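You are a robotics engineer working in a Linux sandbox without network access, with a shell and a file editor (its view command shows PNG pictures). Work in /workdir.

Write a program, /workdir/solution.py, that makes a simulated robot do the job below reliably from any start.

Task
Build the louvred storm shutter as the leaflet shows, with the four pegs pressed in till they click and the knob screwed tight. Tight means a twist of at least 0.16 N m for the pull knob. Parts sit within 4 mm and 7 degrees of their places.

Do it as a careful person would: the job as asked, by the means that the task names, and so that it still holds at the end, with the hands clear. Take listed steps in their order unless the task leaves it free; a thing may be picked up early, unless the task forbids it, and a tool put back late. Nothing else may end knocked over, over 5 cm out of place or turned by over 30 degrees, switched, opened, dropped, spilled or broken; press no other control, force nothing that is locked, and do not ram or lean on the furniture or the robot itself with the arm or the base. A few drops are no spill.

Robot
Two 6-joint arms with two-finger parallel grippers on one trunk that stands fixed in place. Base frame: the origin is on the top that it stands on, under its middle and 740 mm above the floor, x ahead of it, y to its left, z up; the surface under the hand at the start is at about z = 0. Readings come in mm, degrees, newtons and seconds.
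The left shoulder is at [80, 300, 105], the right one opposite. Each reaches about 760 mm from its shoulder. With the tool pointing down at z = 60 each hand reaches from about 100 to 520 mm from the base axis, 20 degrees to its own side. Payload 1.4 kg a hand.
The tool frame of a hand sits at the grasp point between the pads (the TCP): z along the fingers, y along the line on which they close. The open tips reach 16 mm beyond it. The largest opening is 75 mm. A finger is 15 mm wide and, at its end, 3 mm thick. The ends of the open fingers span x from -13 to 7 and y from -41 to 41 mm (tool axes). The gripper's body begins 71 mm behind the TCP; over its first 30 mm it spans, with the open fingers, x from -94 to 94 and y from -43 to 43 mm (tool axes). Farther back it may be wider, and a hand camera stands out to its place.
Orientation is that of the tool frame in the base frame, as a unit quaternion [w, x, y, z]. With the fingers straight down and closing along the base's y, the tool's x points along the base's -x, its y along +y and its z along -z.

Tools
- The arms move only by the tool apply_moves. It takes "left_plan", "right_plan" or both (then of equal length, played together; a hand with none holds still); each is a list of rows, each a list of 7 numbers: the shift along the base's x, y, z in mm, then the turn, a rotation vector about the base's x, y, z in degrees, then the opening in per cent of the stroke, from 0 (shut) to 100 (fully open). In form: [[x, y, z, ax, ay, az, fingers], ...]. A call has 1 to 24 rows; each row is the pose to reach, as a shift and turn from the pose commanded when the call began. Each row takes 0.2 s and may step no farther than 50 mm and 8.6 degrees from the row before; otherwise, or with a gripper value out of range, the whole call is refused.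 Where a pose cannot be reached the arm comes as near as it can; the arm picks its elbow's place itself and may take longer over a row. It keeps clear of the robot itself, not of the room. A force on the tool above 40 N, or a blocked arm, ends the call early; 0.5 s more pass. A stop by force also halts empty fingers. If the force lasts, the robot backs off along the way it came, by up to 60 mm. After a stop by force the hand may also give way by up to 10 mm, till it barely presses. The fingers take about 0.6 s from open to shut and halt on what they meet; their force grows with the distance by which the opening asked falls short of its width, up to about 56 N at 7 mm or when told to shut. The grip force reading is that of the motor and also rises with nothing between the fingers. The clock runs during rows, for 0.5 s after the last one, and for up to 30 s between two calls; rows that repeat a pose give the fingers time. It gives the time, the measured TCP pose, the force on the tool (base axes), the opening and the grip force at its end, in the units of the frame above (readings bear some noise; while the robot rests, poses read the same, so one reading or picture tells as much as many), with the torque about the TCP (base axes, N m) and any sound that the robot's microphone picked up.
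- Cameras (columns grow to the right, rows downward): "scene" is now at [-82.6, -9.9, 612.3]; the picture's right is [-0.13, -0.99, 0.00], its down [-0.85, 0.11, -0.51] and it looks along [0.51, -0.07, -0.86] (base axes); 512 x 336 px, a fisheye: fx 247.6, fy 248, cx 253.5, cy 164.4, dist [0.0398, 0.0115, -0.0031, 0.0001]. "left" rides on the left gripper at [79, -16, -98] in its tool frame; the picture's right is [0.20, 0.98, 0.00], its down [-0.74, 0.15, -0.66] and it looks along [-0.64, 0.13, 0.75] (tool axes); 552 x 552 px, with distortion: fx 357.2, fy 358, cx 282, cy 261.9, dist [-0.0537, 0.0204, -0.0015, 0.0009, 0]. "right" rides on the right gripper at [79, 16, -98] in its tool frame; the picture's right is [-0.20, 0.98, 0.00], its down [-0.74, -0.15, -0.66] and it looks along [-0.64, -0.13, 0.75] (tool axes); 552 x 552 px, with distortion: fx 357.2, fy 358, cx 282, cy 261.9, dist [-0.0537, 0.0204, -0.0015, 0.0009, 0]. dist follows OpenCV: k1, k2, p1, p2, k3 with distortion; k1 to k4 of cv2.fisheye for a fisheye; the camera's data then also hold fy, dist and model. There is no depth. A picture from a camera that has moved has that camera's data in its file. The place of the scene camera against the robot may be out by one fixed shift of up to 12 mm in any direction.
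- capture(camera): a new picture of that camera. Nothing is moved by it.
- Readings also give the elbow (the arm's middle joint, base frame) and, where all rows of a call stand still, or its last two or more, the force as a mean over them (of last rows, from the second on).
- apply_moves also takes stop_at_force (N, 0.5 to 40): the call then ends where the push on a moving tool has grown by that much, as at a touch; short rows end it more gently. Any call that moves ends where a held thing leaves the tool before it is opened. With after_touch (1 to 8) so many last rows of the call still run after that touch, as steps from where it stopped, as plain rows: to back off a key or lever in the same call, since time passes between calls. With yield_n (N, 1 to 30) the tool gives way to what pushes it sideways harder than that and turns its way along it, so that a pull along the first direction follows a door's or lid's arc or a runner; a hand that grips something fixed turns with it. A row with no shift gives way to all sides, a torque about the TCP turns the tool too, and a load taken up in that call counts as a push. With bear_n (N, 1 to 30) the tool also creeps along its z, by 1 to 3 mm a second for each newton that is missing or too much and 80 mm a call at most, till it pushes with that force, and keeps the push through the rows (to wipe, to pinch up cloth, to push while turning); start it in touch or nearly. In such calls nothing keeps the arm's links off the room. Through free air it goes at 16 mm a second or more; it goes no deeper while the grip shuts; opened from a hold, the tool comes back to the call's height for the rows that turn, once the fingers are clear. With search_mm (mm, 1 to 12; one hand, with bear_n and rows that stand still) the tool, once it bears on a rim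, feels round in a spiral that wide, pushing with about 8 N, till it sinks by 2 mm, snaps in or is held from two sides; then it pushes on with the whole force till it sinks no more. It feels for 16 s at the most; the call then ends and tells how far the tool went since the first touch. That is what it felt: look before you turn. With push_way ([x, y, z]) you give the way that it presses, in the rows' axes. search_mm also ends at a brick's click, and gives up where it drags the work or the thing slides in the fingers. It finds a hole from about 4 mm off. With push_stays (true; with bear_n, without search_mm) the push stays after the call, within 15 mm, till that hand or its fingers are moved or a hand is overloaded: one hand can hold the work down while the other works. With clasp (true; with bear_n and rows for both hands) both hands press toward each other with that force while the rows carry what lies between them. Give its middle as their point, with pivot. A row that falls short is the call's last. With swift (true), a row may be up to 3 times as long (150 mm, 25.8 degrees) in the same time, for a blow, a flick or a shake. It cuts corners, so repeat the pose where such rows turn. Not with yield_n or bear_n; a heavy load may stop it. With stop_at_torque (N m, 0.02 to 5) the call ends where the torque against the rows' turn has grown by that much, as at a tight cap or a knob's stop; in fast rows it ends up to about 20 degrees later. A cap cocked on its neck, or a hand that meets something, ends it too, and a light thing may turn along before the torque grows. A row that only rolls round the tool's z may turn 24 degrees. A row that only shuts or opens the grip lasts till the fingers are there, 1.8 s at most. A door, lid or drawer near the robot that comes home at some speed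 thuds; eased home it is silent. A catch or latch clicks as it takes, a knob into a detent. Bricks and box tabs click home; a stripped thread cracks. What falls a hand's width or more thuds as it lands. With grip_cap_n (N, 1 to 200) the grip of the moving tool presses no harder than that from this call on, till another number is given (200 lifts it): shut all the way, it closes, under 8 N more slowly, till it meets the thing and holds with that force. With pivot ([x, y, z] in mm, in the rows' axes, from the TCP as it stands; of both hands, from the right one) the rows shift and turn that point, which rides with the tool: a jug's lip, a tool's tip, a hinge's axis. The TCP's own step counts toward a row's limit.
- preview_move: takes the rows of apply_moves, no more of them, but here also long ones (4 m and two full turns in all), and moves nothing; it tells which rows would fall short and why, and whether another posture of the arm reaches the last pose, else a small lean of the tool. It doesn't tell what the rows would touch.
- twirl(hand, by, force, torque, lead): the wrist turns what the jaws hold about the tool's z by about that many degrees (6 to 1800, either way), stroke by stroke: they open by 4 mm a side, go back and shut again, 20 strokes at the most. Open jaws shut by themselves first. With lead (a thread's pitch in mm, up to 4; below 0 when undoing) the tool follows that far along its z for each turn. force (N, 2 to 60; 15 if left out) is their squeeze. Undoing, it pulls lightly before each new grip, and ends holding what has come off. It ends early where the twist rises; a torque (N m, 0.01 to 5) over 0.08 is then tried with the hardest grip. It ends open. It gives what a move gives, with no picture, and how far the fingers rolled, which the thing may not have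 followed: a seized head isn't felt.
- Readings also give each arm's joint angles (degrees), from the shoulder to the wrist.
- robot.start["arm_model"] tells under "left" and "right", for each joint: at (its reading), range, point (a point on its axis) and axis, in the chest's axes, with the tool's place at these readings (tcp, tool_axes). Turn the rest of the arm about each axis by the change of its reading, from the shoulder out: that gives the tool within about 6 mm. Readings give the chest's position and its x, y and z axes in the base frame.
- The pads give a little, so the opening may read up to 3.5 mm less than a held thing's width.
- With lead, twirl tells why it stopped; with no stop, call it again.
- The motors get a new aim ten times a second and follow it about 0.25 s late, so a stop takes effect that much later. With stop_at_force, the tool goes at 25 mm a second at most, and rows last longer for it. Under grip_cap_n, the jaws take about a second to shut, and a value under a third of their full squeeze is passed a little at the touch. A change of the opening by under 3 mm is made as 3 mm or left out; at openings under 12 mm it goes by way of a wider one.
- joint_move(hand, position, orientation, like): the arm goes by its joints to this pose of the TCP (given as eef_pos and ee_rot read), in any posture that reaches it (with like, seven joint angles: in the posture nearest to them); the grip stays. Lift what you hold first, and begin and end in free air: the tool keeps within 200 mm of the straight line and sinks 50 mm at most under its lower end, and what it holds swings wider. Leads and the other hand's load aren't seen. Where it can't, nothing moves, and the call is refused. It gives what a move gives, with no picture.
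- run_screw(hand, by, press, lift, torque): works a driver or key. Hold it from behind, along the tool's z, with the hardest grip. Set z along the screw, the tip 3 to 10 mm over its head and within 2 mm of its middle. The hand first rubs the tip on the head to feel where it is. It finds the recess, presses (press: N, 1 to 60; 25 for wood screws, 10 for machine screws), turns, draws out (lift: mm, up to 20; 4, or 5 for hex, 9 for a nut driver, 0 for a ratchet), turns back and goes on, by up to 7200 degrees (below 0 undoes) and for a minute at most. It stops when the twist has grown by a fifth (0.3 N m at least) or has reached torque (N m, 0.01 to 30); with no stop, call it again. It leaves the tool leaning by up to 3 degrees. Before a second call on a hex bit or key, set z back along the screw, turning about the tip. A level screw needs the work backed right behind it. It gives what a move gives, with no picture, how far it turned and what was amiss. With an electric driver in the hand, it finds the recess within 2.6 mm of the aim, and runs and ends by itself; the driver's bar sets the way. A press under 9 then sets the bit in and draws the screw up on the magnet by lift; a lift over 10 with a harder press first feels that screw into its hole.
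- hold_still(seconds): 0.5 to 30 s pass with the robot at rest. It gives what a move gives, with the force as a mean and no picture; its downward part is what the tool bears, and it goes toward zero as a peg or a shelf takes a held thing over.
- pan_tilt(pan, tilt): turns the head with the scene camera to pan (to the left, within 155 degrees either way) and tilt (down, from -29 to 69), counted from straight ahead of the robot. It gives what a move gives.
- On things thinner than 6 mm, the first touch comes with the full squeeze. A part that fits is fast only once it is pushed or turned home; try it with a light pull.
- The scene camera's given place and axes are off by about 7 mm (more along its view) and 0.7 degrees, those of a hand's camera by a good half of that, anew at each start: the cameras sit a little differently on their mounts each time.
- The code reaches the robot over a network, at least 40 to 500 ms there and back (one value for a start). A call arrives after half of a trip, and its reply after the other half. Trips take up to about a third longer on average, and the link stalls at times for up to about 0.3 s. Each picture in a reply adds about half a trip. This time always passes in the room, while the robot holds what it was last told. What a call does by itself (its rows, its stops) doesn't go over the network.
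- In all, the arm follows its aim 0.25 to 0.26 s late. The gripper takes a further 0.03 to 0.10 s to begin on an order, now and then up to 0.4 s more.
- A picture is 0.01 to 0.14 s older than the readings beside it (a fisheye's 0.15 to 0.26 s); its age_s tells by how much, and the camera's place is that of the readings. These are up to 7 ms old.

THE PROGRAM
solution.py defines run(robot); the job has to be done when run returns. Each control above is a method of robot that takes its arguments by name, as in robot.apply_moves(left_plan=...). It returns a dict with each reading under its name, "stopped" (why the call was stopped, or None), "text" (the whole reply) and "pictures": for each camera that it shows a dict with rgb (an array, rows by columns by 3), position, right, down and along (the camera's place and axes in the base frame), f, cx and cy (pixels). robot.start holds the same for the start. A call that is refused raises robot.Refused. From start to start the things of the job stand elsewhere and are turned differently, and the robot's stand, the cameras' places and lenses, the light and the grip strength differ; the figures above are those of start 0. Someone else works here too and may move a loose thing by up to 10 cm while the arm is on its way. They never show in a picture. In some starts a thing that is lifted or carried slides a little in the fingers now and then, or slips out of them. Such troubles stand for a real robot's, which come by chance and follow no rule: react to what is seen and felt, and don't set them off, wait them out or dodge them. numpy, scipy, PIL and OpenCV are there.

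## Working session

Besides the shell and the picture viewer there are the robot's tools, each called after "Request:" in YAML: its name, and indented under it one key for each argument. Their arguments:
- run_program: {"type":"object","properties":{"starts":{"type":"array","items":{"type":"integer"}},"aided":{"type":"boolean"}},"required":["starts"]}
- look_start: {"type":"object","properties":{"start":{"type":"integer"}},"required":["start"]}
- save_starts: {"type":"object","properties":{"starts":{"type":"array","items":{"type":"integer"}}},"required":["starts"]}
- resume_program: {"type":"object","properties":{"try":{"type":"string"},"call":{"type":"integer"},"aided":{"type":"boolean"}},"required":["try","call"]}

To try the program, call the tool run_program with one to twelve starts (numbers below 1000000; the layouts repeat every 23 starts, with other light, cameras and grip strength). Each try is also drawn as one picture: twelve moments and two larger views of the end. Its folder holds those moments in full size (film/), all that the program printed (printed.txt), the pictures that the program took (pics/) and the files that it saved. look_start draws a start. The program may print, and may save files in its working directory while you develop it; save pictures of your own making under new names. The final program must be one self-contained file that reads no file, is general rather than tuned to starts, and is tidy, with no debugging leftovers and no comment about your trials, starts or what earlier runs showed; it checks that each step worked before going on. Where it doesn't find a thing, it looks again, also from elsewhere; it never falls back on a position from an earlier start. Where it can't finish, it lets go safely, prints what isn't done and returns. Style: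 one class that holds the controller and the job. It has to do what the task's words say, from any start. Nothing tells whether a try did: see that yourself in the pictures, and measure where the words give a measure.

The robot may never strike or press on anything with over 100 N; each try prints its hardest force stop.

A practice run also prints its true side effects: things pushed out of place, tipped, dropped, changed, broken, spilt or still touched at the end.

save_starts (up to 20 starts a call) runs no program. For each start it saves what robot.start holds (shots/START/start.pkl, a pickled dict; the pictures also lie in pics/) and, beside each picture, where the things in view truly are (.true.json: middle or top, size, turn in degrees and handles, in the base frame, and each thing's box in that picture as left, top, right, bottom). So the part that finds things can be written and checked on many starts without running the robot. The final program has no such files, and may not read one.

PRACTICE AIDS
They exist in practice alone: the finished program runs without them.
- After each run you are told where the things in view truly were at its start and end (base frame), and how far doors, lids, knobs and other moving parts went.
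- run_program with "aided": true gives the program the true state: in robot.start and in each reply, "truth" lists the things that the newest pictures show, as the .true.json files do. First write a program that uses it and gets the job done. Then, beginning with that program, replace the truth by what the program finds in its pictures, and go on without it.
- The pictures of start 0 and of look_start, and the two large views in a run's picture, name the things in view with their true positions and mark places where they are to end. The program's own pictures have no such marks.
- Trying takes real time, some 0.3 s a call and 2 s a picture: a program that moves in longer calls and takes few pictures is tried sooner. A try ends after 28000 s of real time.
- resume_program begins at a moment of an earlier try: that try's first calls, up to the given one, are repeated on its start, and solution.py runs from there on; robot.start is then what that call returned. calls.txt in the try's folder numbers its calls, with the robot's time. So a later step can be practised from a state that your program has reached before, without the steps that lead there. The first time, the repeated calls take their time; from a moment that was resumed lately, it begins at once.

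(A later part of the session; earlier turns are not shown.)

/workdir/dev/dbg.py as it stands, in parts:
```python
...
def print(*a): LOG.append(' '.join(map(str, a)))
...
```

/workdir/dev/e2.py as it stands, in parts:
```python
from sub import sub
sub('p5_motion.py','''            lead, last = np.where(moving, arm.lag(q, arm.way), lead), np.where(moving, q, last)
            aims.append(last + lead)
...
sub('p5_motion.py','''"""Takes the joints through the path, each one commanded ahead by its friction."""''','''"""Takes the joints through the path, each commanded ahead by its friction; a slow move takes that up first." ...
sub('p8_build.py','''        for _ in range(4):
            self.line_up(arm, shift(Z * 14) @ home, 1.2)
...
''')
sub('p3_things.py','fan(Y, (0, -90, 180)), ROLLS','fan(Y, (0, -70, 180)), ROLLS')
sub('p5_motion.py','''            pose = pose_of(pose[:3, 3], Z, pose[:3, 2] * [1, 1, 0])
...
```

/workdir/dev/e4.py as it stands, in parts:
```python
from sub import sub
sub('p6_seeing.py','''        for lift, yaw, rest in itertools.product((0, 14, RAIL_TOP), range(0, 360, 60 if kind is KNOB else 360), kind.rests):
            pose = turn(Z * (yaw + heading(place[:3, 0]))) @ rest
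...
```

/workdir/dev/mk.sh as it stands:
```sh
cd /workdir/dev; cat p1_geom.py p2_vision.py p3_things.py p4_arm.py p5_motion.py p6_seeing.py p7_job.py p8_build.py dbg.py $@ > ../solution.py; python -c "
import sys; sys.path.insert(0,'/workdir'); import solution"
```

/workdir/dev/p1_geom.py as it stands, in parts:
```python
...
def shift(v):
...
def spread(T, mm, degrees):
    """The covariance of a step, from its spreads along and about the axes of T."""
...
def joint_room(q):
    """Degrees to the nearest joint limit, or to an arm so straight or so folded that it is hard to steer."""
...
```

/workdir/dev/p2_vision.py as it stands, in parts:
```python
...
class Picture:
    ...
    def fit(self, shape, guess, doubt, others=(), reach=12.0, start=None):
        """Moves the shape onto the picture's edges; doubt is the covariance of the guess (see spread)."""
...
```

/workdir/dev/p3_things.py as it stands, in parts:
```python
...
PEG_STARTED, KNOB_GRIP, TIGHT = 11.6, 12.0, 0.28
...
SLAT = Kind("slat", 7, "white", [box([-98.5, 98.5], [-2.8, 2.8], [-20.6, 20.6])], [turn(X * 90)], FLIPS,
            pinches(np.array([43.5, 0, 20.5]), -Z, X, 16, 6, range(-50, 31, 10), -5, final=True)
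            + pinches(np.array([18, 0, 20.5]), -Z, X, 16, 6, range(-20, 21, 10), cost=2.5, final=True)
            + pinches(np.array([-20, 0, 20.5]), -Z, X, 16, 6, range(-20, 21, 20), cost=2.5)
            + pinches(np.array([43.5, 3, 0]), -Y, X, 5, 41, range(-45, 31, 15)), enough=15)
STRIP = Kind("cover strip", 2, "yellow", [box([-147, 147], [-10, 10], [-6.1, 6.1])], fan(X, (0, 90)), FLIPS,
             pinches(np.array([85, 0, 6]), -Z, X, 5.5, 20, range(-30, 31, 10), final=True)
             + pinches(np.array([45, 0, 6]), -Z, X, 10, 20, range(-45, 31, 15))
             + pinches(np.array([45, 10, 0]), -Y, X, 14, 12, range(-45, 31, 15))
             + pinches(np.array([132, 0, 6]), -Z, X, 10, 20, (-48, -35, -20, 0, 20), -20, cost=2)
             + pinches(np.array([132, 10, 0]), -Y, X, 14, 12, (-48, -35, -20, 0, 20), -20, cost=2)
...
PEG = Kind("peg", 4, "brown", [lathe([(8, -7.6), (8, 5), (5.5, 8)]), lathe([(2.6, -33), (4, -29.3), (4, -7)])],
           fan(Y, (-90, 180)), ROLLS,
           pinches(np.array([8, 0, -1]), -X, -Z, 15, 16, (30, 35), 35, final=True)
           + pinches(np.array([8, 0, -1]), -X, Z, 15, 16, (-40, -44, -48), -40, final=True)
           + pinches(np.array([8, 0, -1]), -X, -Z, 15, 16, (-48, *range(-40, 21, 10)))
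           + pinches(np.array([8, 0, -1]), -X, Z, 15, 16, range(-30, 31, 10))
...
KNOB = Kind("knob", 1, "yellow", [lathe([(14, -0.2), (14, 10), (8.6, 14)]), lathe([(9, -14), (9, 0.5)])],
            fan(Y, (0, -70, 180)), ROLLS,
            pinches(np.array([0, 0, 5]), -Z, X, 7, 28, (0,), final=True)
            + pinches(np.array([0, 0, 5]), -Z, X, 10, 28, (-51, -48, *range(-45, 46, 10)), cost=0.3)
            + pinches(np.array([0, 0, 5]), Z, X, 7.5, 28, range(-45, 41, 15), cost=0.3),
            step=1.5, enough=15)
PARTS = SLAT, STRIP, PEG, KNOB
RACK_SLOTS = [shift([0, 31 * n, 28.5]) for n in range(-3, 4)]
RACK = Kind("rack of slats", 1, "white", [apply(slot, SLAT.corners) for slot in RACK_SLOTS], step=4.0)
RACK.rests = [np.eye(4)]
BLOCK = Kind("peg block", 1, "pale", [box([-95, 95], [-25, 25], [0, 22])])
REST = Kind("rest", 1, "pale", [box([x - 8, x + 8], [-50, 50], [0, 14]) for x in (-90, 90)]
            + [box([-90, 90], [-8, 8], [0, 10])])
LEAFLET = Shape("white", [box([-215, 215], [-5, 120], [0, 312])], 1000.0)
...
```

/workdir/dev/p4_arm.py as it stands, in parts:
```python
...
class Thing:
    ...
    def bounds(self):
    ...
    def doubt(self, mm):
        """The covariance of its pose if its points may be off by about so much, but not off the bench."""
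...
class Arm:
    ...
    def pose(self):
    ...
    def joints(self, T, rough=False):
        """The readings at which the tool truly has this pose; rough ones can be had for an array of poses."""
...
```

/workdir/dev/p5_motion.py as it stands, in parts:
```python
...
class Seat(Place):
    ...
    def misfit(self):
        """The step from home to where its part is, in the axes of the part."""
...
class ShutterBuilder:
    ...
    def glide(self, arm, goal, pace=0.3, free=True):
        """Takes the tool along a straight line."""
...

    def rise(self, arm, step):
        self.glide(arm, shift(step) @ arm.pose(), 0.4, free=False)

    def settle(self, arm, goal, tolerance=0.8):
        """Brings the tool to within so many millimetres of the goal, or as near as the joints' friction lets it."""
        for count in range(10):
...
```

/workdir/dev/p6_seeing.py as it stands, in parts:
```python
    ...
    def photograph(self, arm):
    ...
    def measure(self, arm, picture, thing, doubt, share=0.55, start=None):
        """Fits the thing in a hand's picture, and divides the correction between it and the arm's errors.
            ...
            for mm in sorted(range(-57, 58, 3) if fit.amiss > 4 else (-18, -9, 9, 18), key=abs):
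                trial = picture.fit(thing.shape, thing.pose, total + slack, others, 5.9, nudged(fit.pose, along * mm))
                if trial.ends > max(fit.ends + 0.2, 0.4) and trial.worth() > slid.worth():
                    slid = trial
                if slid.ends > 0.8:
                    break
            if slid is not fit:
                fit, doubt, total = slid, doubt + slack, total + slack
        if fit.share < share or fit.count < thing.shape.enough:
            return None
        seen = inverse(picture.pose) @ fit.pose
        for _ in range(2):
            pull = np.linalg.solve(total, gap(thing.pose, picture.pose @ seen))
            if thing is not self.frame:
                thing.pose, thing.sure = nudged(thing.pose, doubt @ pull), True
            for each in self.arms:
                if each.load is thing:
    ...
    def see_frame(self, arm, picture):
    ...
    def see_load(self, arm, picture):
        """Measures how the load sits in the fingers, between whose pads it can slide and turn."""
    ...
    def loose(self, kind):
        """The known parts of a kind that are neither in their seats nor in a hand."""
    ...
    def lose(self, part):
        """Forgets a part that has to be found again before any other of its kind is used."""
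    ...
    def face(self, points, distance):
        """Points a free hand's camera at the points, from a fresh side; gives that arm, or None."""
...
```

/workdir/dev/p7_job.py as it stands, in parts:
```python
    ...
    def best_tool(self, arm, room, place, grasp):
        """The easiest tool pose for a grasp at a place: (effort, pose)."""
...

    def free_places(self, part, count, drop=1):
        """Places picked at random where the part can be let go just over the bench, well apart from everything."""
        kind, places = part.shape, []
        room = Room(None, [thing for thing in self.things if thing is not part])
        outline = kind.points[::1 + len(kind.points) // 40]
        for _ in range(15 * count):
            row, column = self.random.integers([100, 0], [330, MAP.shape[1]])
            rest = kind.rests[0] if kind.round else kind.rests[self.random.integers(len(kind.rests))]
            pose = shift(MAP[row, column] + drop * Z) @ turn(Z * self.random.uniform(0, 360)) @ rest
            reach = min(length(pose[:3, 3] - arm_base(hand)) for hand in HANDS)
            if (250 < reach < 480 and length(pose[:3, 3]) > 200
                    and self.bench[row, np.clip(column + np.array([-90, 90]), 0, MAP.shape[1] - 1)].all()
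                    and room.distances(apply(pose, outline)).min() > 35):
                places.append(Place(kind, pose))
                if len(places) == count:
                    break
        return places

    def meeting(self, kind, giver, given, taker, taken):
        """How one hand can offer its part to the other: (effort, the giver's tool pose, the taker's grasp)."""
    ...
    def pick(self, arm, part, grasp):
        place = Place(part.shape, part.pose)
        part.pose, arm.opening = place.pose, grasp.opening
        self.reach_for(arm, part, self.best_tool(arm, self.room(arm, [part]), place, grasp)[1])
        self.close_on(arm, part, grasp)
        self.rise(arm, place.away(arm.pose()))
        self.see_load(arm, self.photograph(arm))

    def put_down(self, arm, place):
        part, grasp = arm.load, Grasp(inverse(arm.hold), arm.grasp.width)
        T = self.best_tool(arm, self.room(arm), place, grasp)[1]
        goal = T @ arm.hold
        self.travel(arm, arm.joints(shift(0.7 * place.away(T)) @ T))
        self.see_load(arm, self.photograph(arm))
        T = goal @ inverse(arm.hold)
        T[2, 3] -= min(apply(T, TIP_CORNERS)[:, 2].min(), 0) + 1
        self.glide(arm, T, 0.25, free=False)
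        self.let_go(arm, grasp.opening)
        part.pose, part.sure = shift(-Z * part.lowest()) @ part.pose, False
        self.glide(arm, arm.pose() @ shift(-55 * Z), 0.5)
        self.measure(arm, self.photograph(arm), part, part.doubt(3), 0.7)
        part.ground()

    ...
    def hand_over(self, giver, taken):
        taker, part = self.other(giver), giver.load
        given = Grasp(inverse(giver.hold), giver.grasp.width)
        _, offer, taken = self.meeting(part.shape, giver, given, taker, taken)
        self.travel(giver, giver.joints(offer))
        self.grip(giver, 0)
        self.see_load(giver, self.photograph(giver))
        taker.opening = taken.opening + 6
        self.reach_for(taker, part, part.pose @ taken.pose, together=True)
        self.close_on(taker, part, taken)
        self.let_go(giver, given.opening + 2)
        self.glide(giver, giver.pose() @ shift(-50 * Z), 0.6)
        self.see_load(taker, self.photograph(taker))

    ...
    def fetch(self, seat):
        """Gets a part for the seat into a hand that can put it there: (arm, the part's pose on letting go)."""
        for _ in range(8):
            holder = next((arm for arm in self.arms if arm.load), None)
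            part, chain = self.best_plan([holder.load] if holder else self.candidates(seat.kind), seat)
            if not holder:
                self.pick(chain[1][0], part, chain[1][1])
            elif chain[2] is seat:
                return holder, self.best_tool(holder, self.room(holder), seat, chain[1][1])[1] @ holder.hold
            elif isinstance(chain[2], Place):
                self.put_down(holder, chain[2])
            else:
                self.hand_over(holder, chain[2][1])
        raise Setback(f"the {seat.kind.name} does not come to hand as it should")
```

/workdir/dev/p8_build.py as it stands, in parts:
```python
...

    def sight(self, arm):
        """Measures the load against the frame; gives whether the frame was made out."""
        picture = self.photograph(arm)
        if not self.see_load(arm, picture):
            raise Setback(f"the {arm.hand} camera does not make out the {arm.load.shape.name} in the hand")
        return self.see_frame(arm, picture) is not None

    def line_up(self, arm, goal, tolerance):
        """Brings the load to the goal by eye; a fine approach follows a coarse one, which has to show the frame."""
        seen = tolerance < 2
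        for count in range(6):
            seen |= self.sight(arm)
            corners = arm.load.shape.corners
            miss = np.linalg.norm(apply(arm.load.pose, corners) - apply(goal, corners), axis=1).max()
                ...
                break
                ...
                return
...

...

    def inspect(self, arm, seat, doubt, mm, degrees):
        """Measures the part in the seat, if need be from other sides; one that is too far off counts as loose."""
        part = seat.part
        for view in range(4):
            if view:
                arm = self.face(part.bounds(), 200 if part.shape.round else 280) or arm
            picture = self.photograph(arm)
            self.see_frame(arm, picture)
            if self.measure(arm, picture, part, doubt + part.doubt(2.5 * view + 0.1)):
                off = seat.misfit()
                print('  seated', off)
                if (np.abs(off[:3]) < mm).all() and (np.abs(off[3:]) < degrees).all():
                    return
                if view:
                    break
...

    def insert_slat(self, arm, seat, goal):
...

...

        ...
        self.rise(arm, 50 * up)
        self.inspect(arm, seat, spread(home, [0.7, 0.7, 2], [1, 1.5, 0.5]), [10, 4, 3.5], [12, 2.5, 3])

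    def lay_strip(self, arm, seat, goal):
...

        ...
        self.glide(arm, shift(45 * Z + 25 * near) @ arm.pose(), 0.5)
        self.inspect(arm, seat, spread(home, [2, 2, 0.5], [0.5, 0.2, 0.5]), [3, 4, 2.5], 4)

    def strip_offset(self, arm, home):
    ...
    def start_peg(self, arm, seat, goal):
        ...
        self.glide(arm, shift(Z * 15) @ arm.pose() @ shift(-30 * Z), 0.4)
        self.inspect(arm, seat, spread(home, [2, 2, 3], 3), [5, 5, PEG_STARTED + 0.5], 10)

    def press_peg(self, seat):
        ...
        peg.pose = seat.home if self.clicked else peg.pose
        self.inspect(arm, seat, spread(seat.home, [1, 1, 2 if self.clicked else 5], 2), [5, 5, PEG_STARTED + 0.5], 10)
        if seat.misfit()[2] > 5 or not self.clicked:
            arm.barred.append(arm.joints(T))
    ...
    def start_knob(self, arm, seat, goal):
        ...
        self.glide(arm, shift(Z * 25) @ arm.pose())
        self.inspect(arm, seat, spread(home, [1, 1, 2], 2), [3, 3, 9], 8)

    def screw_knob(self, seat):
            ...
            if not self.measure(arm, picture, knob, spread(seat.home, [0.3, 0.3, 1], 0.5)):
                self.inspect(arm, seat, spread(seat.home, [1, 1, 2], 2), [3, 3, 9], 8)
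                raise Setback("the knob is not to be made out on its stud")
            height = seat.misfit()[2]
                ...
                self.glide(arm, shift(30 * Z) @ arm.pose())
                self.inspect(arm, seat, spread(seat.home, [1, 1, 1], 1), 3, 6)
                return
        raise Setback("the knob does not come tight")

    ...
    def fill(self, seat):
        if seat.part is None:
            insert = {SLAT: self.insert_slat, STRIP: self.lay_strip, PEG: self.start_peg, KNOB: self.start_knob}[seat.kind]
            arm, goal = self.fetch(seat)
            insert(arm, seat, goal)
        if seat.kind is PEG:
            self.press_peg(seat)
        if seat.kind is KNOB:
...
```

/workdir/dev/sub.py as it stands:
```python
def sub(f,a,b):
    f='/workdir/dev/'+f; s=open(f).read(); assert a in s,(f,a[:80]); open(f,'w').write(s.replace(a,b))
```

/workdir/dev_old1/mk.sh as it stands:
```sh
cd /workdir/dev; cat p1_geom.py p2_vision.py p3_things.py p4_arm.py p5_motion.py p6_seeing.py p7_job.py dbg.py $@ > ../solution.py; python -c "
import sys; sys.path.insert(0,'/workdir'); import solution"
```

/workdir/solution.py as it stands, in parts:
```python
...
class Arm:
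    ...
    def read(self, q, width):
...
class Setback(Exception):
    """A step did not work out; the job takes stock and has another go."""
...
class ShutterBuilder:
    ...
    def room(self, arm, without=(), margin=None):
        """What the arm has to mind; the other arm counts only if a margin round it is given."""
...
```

```bash
cd /workdir/dev; cat > e.py <<'E'
from sub import sub
sub('p6_seeing.py','if fit.share < share or fit.count < thing.shape.enough:','if fit.share < share or fit.count < thing.shape.enough / (2 if thing is arm.load else 1):')
sub('p5_motion.py','''    def rise(self, arm, step):
        self.glide(arm, shift(step) @ arm.pose(), 0.4, free=False)
''','''    def rise(self, arm, step):
        """Shifts the tool by the step, or by as much of it as the joints allow."""
        goals = [shift(step * share) @ arm.pose() for share in (1.0, 0.8, 0.6, 0.4)]
        self.glide(arm, next((T for T in goals if joint_room(arm.joints(T)) > 1), goals[-1]), 0.4, free=False)
''')
sub('p3_things.py','''PARTS = SLAT, STRIP, PEG, KNOB
''','''PARTS = SLAT, STRIP, PEG, KNOB
# For a part let go in its seat, in its own axes: how well its place is known, and how far off it may be (mm, degrees).
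SEATED = {SLAT: (([0.7, 0.7, 2], [1, 1.5, 0.5]), [10, 4, 3.5, 12, 2.5, 3]),
          STRIP: (([2, 2, 0.5], [0.5, 0.2, 0.5]), [3, 4, 2.5, 4, 4, 4]),
          PEG: (([2, 2, 3], 3), [5, 5, PEG_STARTED + 0.5, 10, 10, 10]),
          KNOB: (([1, 1, 2], 2), [3, 3, 9, 8, 8, 8])}
''')
f='p8_build.py'
sub(f,'''    def sight(self, arm):
        """Measures the load against the frame; gives whether the frame was made out."""
        picture = self.photograph(arm)
        if not self.see_load(arm, picture):
''','''    def sight(self, arm, strict=True):
        """Measures the load against the frame; gives whether the frame was made out."""
        picture = self.photograph(arm)
        if not self.see_load(arm, picture) and strict:
''')
sub(f,'''    def inspect(self, arm, seat, doubt, mm, degrees):
        """Measures the part in the seat, if need be from other sides; one that is too far off counts as loose."""
        part = seat.part
        for view in range(4):
            if view:
                arm = self.face(part.bounds(), 200 if part.shape.round else 280) or arm
            picture = self.photograph(arm)
            self.see_frame(arm, picture)
            if self.measure(arm, picture, part, doubt + part.doubt(2.5 * view + 0.1)):
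                off = seat.misfit()
                print('  seated', off)
                if (np.abs(off[:3]) < mm).all() and (np.abs(off[3:]) < degrees).all():
                    return
''','''    def inspect(self, seat, arm=None):
        """Measures the part in the seat, if need be from other sides; one that is too far off counts as loose."""
        part, (doubt, limits) = seat.part, SEATED[seat.kind]
        for view in range(4):
            if view or arm is None:
                arm = self.face(part.bounds(), 200 if part.shape.round else 280) or arm or self.arms[0]
            picture = self.photograph(arm)
            self.see_frame(arm, picture)
            if self.measure(arm, picture, part, spread(seat.home, *doubt) + part.doubt(2.5 * view + 0.1)):
                print('  seated', seat.misfit())
                if (np.abs(seat.misfit()) < limits).all():
                    return
''')
sub(f,'''            self.sight(arm)
            shorts =''','''            self.sight(arm, self.fussy)
            shorts =''')
sub(f,'''            self.sight(arm)
            ends =''','''            self.sight(arm, self.fussy)
            ends =''')
sub(f,'''            self.sight(arm)
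            print('  in hole',''','''            self.sight(arm, False)
            print('  in hole',''')
sub(f,'''            self.sight(arm)
            print('  on stud',''','''            self.sight(arm, self.fussy)
            print('  on stud',''')
sub(f,'''        self.inspect(arm, seat, spread(home, [0.7, 0.7, 2], [1, 1.5, 0.5]), [10, 4, 3.5], [12, 2.5, 3])
''','')
sub(f,'''        self.inspect(arm, seat, spread(home, [2, 2, 0.5], [0.5, 0.2, 0.5]), [3, 4, 2.5], 4)
''','')
sub(f,'''        self.inspect(arm, seat, spread(home, [2, 2, 3], 3), [5, 5, PEG_STARTED + 0.5], 10)
''','')
sub(f,'''        self.inspect(arm, seat, spread(seat.home, [1, 1, 2 if self.clicked else 5], 2), [5, 5, PEG_STARTED + 0.5], 10)
''','''        self.inspect(seat, arm)
''')
sub(f,'''        self.inspect(arm, seat, spread(home, [1, 1, 2], 2), [3, 3, 9], 8)
''','')
sub(f,'''                self.inspect(arm, seat, spread(seat.home, [1, 1, 2], 2), [3, 3, 9], 8)
''','')
sub(f,'''                self.inspect(arm, seat, spread(seat.home, [1, 1, 1], 1), 3, 6)
                return
''','''                self.inspect(seat, arm)
                if seat.misfit()[2] > 3:
                    self.lose(seat.part)
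                return
''')
sub(f,'''        if seat.part is None:
            insert''','''        arm = None
        if seat.part is None:
            insert''')
sub(f,'''            insert(arm, seat, goal)
''','''            insert(arm, seat, goal)
        self.inspect(seat, arm)
''')
E
python e.py; grep -n "firm and twist > TIGHT" -A8 p8_build.py | tail -12
```

```text
263-            self.grip(arm, 44)
264-            felt = self.roll(arm, tools[piece[-1]::-1], height, free=True)
265-            friction = friction if firm else felt
266:            if firm and twist > TIGHT:
267-                self.glide(arm, shift(30 * Z) @ arm.pose())
268-                self.inspect(seat, arm)
269-                if seat.misfit()[2] > 3:
270-                    self.lose(seat.part)
271-                return
272-        raise Setback("the knob does not come tight")
273-
274-    # ------------------------------------------------------------ the job
```

```bash
cd /workdir/dev; for d in ../runs/03[67]_*; do grep -q twist $d/log.txt && { echo -n "${d: -2}: "; grep "on stud" $d/log.txt | tail -1 | tr -s ' ' | cut -c9-40 | tr '\n' ' '; grep "twist" $d/log.txt | awk '{printf "%s%s ", ($2==p?"":"|" $2 "f" $3 ":"), $4; p=$2}' | cut -c1-330; echo; }; done
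```

```text
46:  [-0.2 0.24 5.6 -0.03 -0.17 0.09 |5.22f0:0.08 |4.65f0:0.03 |3.98f0:-0.03 |3.31f0:0.02 |2.67f0:0.02 |2.03f0:0.04 |1.3f0:-0.01 |0.7f0:0.04 |0.08f0:0.09 |-0.09f1:0.28 0.49 

47:  [ 0.3 0.16 5.63 0.15 -0.19 -0.0 |5.22f0:0.09 |4.53f0:0.04 |3.88f0:0.06 |3.19f0:0.08 |2.46f0:0.07 |1.84f0:-0.02 |1.18f0:0.05 |0.83f0:0.06 |-0.07f0:0.11 |-0.32f1:0.41 

56:  [ 0.02 0.79 5.34 -0. -0.27 0.03 |5.16f0:0.06 |5.4f0:0.06 |4.18f0:0.02 |3.38f0:0.02 |2.62f0:0.02 |2.03f0:0.08 |1.4f0:0.05 |0.82f0:0.19 |0.36f0:0.21 |0.23f1:0.27 0.46 

57:  [ 0.03 0.25 5.78 -0.07 0.04 0.  |5.27f0:0.09 |4.64f0:0.01 |4.14f0:0.0 |3.19f0:0.06 |2.57f0:0.04 |1.75f0:0.04 |1.11f0:0.06 |0.47f0:0.09 |-0.11f0:0.23 |-0.25f1:0.26 0.29 

58:  [-0.22 0.26 5.81 0.09 -0.17 -0. |5.05f0:0.1 |4.45f0:0.07 |3.85f0:-0.01 |3.25f0:0.02 |2.67f0:0.04 |1.9f0:0.0 |1.29f0:0.03 |0.65f0:0.17 |-0.01f0:0.23 |-0.19f1:0.21 0.39 

63:  [-0.35 0.2 5.57 -0.09 -0.02 0.2 |5.01f0:0.04 |4.35f0:0.04 |3.63f0:0.01 |2.95f0:0.03 |2.29f0:0.01 |1.66f0:0.04 |1.01f0:0.0 |0.39f0:-0.02 |-0.28f0:0.26 |-0.48f1:0.5 

67:  [-0.02 0.15 5.64 -0.03 0.06 0.1 |4.82f0:0.08 |4.2f0:0.04 |3.56f0:0.1 |2.9f0:0.0 |2.25f0:0.01 |1.7f0:0.06 |0.96f0:0.09 |0.56f0:0.06 |-0.24f0:0.09 |-0.39f1:0.45 

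71:  [-0.04 0.32 6.02 0.05 0.1 -0.36 |5.43f0:0.12 |4.76f0:0.03 |4.06f0:0.02 |3.43f0:0.05 |2.76f0:0.04 |2.18f0:0.04 |1.58f0:0.05 |1.03f0:0.01 |0.4f0:0.29 |0.08f0:0.2 |0.03f1:0.43 

73:  [-0.3 0.26 5.8 0.07 -0.2 -0.26] |4.85f0:0.1 |4.08f0:0.04 |3.46f0:0.02 |2.84f0:0.05 |2.19f0:0.0 |1.46f0:0.03 |0.85f0:0.09 |0.35f0:0.14 |-0.23f0:0.23 |-0.33f1:0.4 
```

```bash
cd /workdir/dev; cat > e.py <<'E'
from sub import sub
sub('p8_build.py','''                if seat.misfit()[2] > 3:
                    self.lose(seat.part)
''','')
sub('p7_job.py','''        _, offer, taken = self.meeting(part.shape, giver, given, taker, taken)
''','''        _, offer, taken = self.meeting(part.shape, giver, given, taker, taken)
        if offer is None:
            raise Setback("the hands cannot meet")
''')
sub('p7_job.py','''    def free_places(''','''    def tool_for(self, arm, part, place, grasp):
        T = self.best_tool(arm, self.room(arm, [part]), place, grasp)[1]
        if T is None:
            raise Setback(f"the {arm.hand} hand has no room at the {part.shape.name}")
        return T

    def free_places(''')
sub('p7_job.py','self.best_tool(arm, self.room(arm, [part]), place, grasp)[1])\n        self.close_on','self.tool_for(arm, part, place, grasp))\n        self.close_on')
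sub('p7_job.py','T = self.best_tool(arm, self.room(arm), place, grasp)[1]','T = self.tool_for(arm, part, place, grasp)')
sub('p7_job.py','self.best_tool(holder, self.room(holder), seat, chain[1][1])[1] @ holder.hold','self.tool_for(holder, part, seat, chain[1][1]) @ holder.hold')
E
python e.py; grep -n "best = min(best" p7_job.py; python - <<'E'
import math
best=(math.inf,None); print(min(best,(math.inf,1),key=lambda o:o[0]))
E
sh mk.sh; python -m pyflakes ../solution.py 2>/dev/null | head; python -c "import ast;ast.parse(open('../solution.py').read())"
```

```text
21:            best = min(best, (effort, T), key=lambda option: option[0])
(inf, None)
```

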